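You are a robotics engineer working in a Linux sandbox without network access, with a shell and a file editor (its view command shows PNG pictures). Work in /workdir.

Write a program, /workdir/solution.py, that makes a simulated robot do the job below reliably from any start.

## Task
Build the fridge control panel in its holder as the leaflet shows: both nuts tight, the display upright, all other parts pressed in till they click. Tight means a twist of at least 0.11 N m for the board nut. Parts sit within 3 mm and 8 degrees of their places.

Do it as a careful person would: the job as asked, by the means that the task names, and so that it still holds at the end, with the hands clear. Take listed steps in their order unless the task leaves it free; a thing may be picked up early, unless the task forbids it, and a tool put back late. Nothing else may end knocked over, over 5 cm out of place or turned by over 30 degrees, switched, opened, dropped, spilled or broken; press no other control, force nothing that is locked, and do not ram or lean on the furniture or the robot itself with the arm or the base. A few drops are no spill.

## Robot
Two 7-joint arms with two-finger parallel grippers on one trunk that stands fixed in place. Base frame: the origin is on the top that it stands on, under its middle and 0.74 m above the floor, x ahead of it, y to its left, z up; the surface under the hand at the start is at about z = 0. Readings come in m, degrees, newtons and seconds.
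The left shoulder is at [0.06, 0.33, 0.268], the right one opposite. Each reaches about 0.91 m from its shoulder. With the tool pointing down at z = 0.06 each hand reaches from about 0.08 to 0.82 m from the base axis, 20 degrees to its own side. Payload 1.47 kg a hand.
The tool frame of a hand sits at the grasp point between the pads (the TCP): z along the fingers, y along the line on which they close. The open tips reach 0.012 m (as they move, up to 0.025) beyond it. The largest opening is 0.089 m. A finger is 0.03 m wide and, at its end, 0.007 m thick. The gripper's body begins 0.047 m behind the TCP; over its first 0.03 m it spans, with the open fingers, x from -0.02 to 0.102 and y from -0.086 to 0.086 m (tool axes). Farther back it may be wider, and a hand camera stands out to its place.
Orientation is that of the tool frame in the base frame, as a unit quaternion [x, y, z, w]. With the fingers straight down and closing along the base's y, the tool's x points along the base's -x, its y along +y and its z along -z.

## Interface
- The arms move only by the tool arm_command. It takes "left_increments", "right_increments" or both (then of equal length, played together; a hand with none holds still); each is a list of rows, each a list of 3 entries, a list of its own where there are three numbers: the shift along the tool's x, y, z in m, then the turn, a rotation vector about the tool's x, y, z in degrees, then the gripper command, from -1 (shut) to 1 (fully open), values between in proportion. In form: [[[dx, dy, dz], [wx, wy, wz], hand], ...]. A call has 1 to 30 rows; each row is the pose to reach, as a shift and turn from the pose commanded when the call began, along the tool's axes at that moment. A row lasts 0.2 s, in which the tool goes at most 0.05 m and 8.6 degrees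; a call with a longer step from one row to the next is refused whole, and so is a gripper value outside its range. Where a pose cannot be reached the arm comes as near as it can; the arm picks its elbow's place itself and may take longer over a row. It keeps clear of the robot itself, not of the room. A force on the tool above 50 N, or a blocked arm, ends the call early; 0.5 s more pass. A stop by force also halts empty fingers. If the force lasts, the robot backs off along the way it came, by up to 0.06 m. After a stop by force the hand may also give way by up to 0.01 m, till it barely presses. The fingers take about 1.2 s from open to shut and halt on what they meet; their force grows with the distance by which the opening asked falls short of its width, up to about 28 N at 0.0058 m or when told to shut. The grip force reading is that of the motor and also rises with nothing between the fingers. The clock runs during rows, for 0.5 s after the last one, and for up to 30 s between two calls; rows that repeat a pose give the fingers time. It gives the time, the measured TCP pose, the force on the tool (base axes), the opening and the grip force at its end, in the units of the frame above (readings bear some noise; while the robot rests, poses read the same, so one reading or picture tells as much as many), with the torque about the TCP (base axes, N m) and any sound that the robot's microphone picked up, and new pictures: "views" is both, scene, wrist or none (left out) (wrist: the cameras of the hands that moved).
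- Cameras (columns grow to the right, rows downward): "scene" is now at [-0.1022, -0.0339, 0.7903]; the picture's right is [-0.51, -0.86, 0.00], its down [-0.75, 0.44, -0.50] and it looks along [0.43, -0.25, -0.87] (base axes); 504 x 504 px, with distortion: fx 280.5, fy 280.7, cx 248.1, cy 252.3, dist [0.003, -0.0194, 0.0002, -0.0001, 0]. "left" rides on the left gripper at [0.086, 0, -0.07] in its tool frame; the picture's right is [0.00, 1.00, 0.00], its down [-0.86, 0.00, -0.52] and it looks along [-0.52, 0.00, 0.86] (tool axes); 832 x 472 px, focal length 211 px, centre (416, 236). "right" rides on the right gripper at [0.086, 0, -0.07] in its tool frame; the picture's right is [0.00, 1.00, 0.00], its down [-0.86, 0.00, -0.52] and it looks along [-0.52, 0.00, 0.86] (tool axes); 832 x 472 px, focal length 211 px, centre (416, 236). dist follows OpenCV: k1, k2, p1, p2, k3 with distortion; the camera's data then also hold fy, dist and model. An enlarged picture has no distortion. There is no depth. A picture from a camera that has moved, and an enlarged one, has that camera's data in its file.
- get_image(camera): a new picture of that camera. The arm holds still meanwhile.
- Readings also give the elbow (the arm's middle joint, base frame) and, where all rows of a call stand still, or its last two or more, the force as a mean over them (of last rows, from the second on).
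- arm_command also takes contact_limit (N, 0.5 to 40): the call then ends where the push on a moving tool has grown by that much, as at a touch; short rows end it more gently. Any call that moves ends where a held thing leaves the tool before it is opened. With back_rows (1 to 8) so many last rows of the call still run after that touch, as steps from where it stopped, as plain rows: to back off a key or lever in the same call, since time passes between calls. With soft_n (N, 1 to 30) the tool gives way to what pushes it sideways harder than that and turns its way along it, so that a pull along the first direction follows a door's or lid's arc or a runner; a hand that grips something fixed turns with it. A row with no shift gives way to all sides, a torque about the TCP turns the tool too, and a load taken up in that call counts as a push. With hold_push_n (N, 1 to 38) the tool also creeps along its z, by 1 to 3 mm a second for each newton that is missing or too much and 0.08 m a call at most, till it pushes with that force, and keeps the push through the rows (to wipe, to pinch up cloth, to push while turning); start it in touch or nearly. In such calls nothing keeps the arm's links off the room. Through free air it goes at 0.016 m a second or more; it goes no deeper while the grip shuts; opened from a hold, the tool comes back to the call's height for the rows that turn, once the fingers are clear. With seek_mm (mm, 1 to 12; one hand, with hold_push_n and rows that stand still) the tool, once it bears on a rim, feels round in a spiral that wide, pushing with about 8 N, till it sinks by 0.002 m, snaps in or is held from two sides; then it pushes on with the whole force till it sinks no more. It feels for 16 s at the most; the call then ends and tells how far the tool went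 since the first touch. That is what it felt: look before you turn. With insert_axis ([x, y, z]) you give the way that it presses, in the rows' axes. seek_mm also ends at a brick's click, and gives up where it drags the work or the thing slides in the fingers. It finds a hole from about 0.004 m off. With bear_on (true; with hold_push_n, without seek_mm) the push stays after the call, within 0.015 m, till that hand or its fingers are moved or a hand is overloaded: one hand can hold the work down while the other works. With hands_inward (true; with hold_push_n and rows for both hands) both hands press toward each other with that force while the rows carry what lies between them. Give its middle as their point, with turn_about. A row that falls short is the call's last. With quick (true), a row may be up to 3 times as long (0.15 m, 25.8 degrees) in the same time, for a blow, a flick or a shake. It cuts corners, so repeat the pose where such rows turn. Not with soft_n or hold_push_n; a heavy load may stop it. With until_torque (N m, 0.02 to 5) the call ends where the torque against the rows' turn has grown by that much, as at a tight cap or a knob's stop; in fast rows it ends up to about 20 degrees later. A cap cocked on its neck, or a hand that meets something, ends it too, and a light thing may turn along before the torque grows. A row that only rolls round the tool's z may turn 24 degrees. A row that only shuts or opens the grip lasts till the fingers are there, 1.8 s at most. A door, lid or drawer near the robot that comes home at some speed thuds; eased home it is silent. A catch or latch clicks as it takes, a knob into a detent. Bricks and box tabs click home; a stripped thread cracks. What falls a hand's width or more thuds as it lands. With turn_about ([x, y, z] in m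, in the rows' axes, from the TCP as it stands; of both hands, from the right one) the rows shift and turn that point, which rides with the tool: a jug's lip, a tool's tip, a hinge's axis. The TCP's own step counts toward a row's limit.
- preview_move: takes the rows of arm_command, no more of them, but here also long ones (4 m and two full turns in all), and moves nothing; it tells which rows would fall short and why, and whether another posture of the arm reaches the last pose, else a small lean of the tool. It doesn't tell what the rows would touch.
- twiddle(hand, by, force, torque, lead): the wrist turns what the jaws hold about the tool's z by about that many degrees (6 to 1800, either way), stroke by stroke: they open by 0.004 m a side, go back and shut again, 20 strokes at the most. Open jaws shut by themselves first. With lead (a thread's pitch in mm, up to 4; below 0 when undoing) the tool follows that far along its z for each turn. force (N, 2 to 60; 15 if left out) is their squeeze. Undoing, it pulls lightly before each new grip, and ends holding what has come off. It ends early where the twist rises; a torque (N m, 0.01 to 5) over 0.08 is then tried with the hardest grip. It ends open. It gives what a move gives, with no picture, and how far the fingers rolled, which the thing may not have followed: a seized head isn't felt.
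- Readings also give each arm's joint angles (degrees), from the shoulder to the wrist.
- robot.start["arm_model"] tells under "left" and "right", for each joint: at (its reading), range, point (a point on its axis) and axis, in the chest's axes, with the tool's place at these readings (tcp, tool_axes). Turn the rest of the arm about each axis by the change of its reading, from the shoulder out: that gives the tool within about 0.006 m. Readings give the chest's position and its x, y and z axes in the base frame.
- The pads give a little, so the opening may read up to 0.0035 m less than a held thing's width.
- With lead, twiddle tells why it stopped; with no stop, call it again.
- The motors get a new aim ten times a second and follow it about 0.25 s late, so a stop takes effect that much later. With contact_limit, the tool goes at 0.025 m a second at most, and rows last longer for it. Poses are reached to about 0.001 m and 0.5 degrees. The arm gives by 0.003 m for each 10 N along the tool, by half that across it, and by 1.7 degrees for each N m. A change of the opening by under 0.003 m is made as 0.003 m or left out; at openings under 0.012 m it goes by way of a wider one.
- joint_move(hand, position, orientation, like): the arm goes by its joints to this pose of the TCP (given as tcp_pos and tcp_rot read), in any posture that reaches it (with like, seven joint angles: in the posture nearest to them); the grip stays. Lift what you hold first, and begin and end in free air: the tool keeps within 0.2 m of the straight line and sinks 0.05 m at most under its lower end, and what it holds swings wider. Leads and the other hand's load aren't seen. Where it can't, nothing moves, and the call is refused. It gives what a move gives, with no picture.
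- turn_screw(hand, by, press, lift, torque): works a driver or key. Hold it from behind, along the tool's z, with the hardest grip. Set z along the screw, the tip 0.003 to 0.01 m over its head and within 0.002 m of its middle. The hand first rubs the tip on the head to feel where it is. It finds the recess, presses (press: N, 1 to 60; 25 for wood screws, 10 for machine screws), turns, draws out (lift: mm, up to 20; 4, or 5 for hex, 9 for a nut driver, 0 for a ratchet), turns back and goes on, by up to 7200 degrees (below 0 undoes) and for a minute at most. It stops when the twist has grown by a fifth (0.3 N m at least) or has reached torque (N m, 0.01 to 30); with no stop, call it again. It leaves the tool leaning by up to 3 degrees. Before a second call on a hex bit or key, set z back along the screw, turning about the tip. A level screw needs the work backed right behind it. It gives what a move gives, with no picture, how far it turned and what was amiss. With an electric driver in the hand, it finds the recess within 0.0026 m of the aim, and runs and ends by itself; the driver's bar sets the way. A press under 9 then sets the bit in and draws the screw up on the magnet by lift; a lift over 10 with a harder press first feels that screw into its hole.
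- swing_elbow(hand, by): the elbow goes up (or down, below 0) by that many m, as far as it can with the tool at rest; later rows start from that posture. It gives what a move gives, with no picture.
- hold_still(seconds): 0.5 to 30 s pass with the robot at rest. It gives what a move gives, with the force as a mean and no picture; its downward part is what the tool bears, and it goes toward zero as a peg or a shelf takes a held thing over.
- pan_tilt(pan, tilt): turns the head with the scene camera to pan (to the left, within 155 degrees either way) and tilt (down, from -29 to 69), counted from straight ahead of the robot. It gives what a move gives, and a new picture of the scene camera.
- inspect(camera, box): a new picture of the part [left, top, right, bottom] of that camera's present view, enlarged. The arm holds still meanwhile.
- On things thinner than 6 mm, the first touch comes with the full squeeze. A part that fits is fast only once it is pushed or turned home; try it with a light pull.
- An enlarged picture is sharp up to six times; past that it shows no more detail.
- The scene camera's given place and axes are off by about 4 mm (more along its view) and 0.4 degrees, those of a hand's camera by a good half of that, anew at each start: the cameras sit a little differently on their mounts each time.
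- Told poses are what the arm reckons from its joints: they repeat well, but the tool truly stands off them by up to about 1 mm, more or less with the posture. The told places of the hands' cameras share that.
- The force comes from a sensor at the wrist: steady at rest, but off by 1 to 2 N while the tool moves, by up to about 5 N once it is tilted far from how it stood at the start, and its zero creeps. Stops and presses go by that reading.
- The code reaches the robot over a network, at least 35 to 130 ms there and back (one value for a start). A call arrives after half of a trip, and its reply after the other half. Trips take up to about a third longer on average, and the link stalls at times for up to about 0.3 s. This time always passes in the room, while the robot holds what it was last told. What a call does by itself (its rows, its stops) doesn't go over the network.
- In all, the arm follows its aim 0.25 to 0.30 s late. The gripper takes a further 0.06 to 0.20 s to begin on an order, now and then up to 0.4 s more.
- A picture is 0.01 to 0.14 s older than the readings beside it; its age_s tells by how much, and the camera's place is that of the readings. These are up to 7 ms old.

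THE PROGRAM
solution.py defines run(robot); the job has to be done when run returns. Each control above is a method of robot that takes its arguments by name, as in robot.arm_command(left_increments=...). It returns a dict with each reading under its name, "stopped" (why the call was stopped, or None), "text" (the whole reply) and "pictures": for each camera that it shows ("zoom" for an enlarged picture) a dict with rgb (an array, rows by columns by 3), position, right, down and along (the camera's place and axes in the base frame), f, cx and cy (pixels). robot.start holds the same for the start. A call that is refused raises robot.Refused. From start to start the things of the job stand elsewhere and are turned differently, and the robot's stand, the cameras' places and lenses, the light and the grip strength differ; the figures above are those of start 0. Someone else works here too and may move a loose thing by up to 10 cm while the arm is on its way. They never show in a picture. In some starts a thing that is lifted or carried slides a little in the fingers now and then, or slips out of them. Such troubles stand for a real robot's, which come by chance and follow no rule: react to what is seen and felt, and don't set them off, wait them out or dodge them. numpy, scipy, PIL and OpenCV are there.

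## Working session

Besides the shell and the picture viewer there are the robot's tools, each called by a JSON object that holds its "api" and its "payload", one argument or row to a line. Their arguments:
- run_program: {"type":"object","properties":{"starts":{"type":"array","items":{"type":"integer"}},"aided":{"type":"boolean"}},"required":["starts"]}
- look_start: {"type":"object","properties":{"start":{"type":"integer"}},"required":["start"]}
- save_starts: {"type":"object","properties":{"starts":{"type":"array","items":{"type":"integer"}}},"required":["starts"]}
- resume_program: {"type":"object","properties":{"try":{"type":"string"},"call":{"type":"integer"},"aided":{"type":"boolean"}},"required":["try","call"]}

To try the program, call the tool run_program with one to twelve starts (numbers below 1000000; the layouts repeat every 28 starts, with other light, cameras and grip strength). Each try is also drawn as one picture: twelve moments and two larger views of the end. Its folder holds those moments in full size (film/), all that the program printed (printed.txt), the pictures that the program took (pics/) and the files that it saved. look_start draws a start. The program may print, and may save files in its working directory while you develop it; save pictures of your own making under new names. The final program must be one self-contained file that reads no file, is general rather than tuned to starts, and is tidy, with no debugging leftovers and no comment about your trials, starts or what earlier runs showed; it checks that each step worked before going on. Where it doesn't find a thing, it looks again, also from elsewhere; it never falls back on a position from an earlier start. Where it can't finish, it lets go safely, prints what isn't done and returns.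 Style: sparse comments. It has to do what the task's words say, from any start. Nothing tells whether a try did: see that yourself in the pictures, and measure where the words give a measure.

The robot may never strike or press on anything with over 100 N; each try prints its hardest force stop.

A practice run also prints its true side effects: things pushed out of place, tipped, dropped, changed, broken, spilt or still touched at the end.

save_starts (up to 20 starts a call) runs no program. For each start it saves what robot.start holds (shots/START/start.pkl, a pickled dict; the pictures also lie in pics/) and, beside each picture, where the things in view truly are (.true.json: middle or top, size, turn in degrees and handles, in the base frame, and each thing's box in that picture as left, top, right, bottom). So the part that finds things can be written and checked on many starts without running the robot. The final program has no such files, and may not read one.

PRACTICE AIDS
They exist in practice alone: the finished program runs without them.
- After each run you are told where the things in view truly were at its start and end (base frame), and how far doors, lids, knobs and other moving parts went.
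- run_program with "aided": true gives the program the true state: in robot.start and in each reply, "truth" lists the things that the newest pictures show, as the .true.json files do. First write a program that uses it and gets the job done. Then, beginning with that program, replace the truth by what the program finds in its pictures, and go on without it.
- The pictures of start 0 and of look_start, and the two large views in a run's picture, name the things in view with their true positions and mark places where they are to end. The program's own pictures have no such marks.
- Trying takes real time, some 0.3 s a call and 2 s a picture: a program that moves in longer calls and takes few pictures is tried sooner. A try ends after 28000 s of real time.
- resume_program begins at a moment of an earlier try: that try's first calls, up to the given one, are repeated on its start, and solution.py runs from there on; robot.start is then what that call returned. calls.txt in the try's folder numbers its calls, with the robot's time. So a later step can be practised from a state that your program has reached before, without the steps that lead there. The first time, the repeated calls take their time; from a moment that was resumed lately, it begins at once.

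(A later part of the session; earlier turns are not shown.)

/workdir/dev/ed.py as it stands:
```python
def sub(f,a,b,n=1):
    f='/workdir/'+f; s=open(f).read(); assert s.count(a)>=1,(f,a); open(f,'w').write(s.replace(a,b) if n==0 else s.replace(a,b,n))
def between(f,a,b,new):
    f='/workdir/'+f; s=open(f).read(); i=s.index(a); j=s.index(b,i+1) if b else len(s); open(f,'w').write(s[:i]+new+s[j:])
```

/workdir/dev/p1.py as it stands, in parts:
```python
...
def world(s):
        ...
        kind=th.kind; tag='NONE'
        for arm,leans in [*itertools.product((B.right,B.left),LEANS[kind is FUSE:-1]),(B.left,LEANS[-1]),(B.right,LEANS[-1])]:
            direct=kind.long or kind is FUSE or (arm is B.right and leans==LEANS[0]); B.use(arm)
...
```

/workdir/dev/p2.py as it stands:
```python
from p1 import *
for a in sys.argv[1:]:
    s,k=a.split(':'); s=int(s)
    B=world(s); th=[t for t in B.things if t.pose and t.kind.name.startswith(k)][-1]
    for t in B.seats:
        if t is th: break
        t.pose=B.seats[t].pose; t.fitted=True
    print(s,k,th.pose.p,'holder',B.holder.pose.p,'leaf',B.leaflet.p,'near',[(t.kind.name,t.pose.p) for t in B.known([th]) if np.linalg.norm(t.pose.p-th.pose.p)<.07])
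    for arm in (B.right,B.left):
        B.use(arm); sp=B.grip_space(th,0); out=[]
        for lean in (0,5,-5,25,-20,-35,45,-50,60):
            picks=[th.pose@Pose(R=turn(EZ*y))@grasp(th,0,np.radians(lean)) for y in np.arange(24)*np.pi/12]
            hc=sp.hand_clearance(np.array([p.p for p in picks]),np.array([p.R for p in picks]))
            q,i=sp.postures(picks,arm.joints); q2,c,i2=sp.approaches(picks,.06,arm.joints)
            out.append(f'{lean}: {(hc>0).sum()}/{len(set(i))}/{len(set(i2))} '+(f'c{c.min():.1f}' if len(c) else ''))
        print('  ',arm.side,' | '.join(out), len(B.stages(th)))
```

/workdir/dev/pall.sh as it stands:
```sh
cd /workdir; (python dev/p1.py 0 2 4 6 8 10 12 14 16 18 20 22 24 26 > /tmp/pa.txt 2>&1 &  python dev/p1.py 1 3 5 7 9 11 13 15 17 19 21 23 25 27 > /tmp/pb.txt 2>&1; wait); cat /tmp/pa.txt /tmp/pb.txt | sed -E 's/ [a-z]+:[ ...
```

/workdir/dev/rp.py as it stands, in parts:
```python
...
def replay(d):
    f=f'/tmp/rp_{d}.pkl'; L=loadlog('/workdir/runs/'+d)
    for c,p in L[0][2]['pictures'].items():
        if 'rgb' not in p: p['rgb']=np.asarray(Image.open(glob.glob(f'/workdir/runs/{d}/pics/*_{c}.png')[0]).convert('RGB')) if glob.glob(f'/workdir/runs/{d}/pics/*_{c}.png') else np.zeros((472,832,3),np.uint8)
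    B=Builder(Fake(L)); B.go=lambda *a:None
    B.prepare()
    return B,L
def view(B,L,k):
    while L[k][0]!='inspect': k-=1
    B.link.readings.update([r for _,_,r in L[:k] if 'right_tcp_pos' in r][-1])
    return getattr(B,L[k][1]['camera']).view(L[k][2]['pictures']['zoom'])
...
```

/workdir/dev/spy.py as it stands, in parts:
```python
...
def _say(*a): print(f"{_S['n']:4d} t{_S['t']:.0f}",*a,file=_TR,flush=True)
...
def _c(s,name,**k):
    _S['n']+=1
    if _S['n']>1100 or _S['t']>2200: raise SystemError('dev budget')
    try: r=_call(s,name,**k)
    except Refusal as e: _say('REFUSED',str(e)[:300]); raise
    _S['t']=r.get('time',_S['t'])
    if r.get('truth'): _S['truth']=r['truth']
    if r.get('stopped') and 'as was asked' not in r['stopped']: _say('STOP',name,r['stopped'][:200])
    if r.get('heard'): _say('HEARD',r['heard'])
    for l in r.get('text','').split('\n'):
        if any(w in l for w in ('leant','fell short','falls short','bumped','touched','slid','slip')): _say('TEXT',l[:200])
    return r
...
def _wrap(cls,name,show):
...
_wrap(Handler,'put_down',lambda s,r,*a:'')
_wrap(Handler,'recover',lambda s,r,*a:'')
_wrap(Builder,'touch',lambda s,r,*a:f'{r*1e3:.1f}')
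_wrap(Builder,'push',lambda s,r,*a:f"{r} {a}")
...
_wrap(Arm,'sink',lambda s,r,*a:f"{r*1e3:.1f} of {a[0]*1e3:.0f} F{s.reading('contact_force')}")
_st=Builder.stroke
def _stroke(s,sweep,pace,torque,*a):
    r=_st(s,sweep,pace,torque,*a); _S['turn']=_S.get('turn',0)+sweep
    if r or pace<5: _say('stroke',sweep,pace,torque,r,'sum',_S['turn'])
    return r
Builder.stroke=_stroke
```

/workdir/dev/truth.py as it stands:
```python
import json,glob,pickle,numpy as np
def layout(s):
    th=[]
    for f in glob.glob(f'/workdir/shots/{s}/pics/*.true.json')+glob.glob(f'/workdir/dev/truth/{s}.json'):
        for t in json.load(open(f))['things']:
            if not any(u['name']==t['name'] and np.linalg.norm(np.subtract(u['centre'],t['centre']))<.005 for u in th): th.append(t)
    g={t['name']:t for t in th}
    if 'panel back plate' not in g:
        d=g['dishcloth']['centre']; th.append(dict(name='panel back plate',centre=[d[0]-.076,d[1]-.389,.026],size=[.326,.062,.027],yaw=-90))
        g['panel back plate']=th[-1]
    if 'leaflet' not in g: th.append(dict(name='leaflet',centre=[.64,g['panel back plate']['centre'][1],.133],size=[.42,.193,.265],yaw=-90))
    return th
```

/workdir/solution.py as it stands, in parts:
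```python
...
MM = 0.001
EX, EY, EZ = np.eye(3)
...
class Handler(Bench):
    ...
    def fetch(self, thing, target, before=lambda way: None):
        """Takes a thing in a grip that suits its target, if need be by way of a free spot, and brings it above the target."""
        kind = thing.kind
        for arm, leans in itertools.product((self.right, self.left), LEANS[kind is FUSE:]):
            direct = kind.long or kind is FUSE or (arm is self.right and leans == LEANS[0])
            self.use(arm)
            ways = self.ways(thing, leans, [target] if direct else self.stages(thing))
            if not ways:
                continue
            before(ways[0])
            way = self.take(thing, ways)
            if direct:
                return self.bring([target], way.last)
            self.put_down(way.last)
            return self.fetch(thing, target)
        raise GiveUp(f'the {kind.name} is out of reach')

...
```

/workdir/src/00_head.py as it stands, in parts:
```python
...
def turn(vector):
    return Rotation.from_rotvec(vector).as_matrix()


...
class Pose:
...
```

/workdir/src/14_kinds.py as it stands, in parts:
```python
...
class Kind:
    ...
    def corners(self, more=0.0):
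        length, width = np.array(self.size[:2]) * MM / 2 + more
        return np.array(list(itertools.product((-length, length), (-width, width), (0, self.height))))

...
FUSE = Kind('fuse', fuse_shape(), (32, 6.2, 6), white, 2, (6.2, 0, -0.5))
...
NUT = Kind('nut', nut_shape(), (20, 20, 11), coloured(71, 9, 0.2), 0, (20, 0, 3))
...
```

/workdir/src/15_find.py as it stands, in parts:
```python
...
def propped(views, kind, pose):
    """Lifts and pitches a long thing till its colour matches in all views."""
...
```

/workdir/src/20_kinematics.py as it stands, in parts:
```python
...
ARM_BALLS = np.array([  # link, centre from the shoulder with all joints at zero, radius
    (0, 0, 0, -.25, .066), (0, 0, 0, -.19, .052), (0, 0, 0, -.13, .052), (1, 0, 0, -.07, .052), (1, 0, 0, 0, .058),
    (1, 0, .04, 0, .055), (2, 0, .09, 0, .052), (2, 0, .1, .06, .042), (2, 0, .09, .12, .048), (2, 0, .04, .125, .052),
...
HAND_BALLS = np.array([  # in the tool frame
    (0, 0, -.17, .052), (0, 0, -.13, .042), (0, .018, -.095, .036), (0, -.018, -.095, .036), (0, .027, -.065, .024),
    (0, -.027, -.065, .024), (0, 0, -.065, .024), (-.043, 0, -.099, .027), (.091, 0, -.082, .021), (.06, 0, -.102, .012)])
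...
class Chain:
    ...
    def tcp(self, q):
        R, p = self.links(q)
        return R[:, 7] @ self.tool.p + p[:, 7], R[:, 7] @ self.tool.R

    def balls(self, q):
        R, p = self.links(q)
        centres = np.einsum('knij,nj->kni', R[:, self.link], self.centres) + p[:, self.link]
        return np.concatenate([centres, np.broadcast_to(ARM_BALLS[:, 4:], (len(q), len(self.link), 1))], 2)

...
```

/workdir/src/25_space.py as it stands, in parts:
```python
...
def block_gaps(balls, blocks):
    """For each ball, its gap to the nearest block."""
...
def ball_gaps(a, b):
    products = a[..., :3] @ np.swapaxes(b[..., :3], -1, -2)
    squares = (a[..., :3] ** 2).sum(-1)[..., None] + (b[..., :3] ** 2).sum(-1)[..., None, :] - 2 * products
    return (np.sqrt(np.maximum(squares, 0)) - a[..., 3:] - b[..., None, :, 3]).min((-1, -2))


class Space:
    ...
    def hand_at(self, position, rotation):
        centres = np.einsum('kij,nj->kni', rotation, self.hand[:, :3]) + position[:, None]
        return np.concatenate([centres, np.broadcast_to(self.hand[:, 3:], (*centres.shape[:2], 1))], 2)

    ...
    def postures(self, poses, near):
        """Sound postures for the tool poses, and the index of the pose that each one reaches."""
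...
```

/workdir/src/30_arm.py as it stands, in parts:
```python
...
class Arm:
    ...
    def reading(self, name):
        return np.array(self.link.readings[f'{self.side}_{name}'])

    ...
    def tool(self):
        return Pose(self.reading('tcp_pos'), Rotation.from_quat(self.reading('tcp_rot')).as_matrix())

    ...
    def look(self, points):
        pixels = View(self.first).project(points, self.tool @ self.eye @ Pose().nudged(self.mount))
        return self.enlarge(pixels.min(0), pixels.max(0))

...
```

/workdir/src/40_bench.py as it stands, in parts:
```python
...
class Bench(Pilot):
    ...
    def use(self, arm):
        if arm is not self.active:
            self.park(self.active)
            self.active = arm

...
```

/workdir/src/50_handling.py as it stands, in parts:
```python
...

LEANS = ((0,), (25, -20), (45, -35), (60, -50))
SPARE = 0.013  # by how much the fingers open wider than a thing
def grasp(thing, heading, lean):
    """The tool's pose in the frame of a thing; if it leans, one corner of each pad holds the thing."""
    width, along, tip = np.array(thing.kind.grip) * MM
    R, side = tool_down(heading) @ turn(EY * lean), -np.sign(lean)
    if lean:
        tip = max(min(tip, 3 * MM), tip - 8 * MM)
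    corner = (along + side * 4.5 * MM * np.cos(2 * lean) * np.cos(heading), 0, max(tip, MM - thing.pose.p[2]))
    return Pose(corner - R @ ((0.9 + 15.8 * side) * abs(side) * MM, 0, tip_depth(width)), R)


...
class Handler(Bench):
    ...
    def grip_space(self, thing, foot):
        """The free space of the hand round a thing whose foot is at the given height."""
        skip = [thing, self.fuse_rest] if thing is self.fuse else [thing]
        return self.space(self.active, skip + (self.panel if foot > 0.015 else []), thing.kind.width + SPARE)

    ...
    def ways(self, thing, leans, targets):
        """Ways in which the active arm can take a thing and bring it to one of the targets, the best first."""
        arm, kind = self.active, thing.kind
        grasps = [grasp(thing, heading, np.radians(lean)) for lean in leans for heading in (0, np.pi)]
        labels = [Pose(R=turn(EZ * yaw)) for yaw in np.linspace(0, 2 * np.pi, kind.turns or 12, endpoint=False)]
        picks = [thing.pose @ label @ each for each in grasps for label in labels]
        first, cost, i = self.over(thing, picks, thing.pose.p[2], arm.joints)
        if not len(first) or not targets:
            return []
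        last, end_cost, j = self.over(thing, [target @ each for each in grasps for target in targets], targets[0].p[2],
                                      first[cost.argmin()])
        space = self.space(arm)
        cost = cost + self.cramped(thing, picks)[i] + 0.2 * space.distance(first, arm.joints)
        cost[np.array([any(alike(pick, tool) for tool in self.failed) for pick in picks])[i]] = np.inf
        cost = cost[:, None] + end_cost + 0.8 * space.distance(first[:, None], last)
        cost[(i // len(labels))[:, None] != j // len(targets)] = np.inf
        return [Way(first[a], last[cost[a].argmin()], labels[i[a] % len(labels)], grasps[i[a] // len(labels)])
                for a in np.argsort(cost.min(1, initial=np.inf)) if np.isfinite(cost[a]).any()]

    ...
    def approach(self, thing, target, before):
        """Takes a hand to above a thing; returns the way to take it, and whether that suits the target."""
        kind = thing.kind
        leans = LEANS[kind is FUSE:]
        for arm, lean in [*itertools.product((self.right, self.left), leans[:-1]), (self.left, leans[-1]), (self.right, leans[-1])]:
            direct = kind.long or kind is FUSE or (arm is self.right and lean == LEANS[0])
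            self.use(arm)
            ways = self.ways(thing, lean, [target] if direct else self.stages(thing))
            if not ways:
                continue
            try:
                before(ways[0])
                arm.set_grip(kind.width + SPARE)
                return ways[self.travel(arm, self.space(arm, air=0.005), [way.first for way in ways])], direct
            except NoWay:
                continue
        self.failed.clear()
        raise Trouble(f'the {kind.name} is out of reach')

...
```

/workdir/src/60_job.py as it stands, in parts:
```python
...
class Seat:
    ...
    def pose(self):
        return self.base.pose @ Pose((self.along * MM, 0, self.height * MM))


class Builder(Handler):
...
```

```bash
cd /workdir; python - <<'E'
import sys; sys.path.insert(0,'dev')
from ed import *
f='src/50_handling.py'
sub(f,"along + side * 4.5 * MM * np.cos(2 * lean) * np.cos(heading)","along + side * 3.3 * MM * np.cos(heading)")
sub(f,"LEANS = ((0,), (25, -20), (45, -35), (60, -50))","LEANS = ((0,), (25, -20), (5, -5, 45, -35), (53, 61))")
sub(f,"kind.turns or 12","kind.turns or 24")
sub('src/20_kinematics.py',"(0, 0, 0, -.25, .066), (0, 0, 0, -.19, .052)","(0, 0, 0, -.262, .063), (0, 0, 0, -.23, .06), (0, 0, 0, -.185, .056)")
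sub('dev/p2.py',"(0,5,-5,25,-20,-35,45,-50,60)","(0,25,45,53,61,65)")
E
python dev/p2.py 14:blue 0:blue; cat > /tmp/r4.py <<'E'
import sys; sys.path.insert(0,'dev')
from p1 import *
for s in (14,0):
  B=world(s); th=B.caps[1]
  for t in B.seats:
    if t is th: break
    t.pose=B.seats[t].pose; t.fitted=True
  for arm in (B.right,B.left):
    B.use(arm); sp=B.grip_space(th,0)
    real=sp.clearance; sp.clearance=lambda q:np.ones(len(q))
    picks=[th.pose@Pose(R=turn(EZ*y))@grasp(th,0,np.radians(61)) for y in np.arange(24)*np.pi/12]
    q,i=sp.postures(picks,arm.joints); c=real(q)
    for k in np.argsort(-c)[:4]:
        Q=q[k][None]; a,hand,link=arm.chain.balls(Q),sp.hand_at(*arm.chain.tcp(Q)),arm.chain.link; body=hand[:,:len(HAND_BALLS)]
        g=[block_gaps(a[:,link>=2],sp.room).min(1)-.014,ball_gaps(np.concatenate([a,body],1),sp.other)-.022,ball_gaps(hand,sp.other)-.004,ball_gaps(hand,a[:,link<=3])-.004,ball_gaps(body,a[:,link<=3])-.022,ball_gaps(a[:,link>=5],a[:,link<=2])-.022,ball_gaps(a[:,link==4],a[:,link<=1])-.008,ball_gaps(body,a[:,link==4])-.008]
        print(s,arm.side,i[k],np.degrees(q[k]).round(),(np.ravel(g)*1e3).round())
E
python /tmp/r4.py
```

```text
14 no nut
14 blue [ 0.093 -0.26   0.   ] holder [ 0.315 -0.165  0.   ] leaf [ 0.541  -0.0983  0.    ] near []
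   right 0: 24/0/0  | 25: 24/0/0  | 45: 24/0/0  | 53: 24/1/1 c2.2 | 61: 24/2/2 c1.7 | 65: 0/0/0  18
   left 0: 24/0/0  | 25: 24/0/0  | 45: 24/0/0  | 53: 24/1/0  | 61: 24/2/0  | 65: 0/0/0  18
0 no nut
0 blue [ 0.118 -0.267  0.   ] holder [ 0.315 -0.265  0.   ] leaf [ 0.5422 -0.2794  0.    ] near []
   right 0: 24/0/0  | 25: 24/0/0  | 45: 24/0/0  | 53: 24/5/5 c1.2 | 61: 23/7/7 c0.8 | 65: 0/0/0  18
   left 0: 24/0/0  | 25: 24/0/0  | 45: 24/0/0  | 53: 24/5/0  | 61: 23/7/0  | 65: 0/0/0  18
14 no nut
14 right 23 [  -3.   33.   57.  152.  -23.   78. -156.] [130. 292. 347.   4.  28.  45. 142. 169.]
14 right 23 [122.  29. -54. 152.  21.  77. 159.] [  7. 292. 347.   4.  28. 103. 162. 170.]
14 right 23 [ 29.  58.  38. 130. 156. -69.  34.] [ 36. 218. 347.   4.  28. 130. 187.  63.]
14 right 23 [ 30.  57.  36. 130. 157. -68.  32.] [ 35. 218. 347.   4.  28. 132. 187.  63.]
14 left 23 [  67.   33.    9.  123.  121.   41. -159.] [ 12.  28.   4. 347. 329. 170. 187. 181.]
14 left 23 [  12.   81.   61.  107. -156.   -2.   66.] [ 24.  28.   4. 308. 290. 193. 187. 158.]
14 left 23 [  12.   81.   61.  107. -156.   -2.   66.] [ 24.  28.   4. 308. 290. 193. 187. 158.]
14 left 23 [  12.   81.   61.  107. -156.   -2.   66.] [ 24.  28.   4. 308. 290. 193. 187. 158.]
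0 no nut
0 right 13 [-77. -40. 119. 150.  32.  84. 152.] [ 25. 300. 447.   7.  35.  46. 148. 165.]
0 right 13 [ 147.  -35. -122.  151.  -21.   77. -152.] [186. 429. 447.   7.  35. 106. 165. 170.]
0 right 14 [ -20.   34.   56.  150.  -23.   78. -155.] [154. 374. 404.  12.  37.  50. 148. 169.]
0 right 15 [-63. -32. 125. 150.  19.  77. 156.] [ 25. 298. 367.  10.  36.  51. 147. 170.]
0 left 13 [  53.   84.   20.   42. -136.  -69.   62.] [ 21.  35.   7. 194. 176. 237. 187.  61.]
0 left 13 [  52.   85.   23.   41. -139.  -69.   63.] [ 22.  35.   7. 195. 177. 237. 187.  63.]
0 left 13 [  49.   87.   35.   40. -152.  -67.   68.] [ 26.  35.   7. 197. 179. 237. 187.  66.]
0 left 13 [  49.   88.   37.   40. -155.  -66.   69.] [ 26.  35.   7. 198. 180. 237. 187.  67.]
```

```bash
cd /workdir; python - <<'E'
import sys; sys.path.insert(0,'dev')
from ed import *
f='src/50_handling.py'
sub(f,'''        leans = LEANS[kind is FUSE:]
        for arm, lean in [*itertools.product((self.right, self.left), leans[:-1]), (self.left, leans[-1]), (self.right, leans[-1])]:
            direct = kind.long or kind is FUSE or (arm is self.right and lean == LEANS[0])''','''        for arm, leans in itertools.product((self.right, self.left), LEANS[kind is FUSE:]):
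            direct = kind.long or kind is FUSE or (arm is self.right and leans == LEANS[0])''')
sub(f,"ways = self.ways(thing, lean, ","ways = self.ways(thing, leans, ")
sub('dev/p1.py',"[*itertools.product((B.right,B.left),LEANS[kind is FUSE:-1]),(B.left,LEANS[-1]),(B.right,LEANS[-1])]","itertools.product((B.right,B.left),LEANS[kind is FUSE:])")
between('dev/spy.py',"_st=Builder.stroke",None,'''_st=Builder.stroke
def _stroke(s,sweep,pace,torque,*a):
    r=_st(s,sweep,pace,torque,*a); b=_S.get('turn',0); _S['turn']=b+sweep; m=s.active.reading('moment')[2]; z=''
    if _S['truth'] and (r or pace<5 or b//700!=(b+sweep)//700):
        s.active.look(s.active.tool(NUT.corners(.02))); z=min((t for t in _S['truth'] if t['name']=='board nut'),key=lambda t:np.linalg.norm(s.active.tool.p-t['centre']),default={}); z=(z.get('foot_top_z'),z.get('tilt'))
    if r or pace<5 or z: _say('stroke',sweep,pace,torque,r,'sum',_S['turn'],'Mz',m,z)
    return r
Builder.stroke=_stroke
_sc=Builder.screw
def _screw(s,*a): _S['turn']=0; return _sc(s,*a)
Builder.screw=_screw
''')
sub('dev/spy.py',"_wrap(Handler,'recover',lambda s,r,*a:'')\n","_wrap(Handler,'recover',None)\n")
sub('dev/spy.py',"if r.get('stopped') and 'as was asked' not in r['stopped']:","if r.get('stopped') and 'as was asked' not in r['stopped'] and 'torque grew' not in r['stopped']:")
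E
bash dev/pall.sh | grep -E "NONE|ERR|LEFT|Error|L5" ; dev/build.sh dev/spy.py dev/logwrap.py
```

```text
0 20 boarL25fF:5+1 dispL25fF:5+1 blueL5:2+2
14 20 nutL25fF:4+1 fusefF:2+1 oranL25fF:3+1 blueL53fF:3+3
3 13 nutL25fF:3+1 nutL5fF:2+1 dispL25fF:3+1
17 22 relaL25:1+1 dispL5fF:5+2 oranL25fF:3+1 greeL25fF:5+1
19 17 buzzL25fF:4+1 relaL25fF:4+1 blueNONE
```

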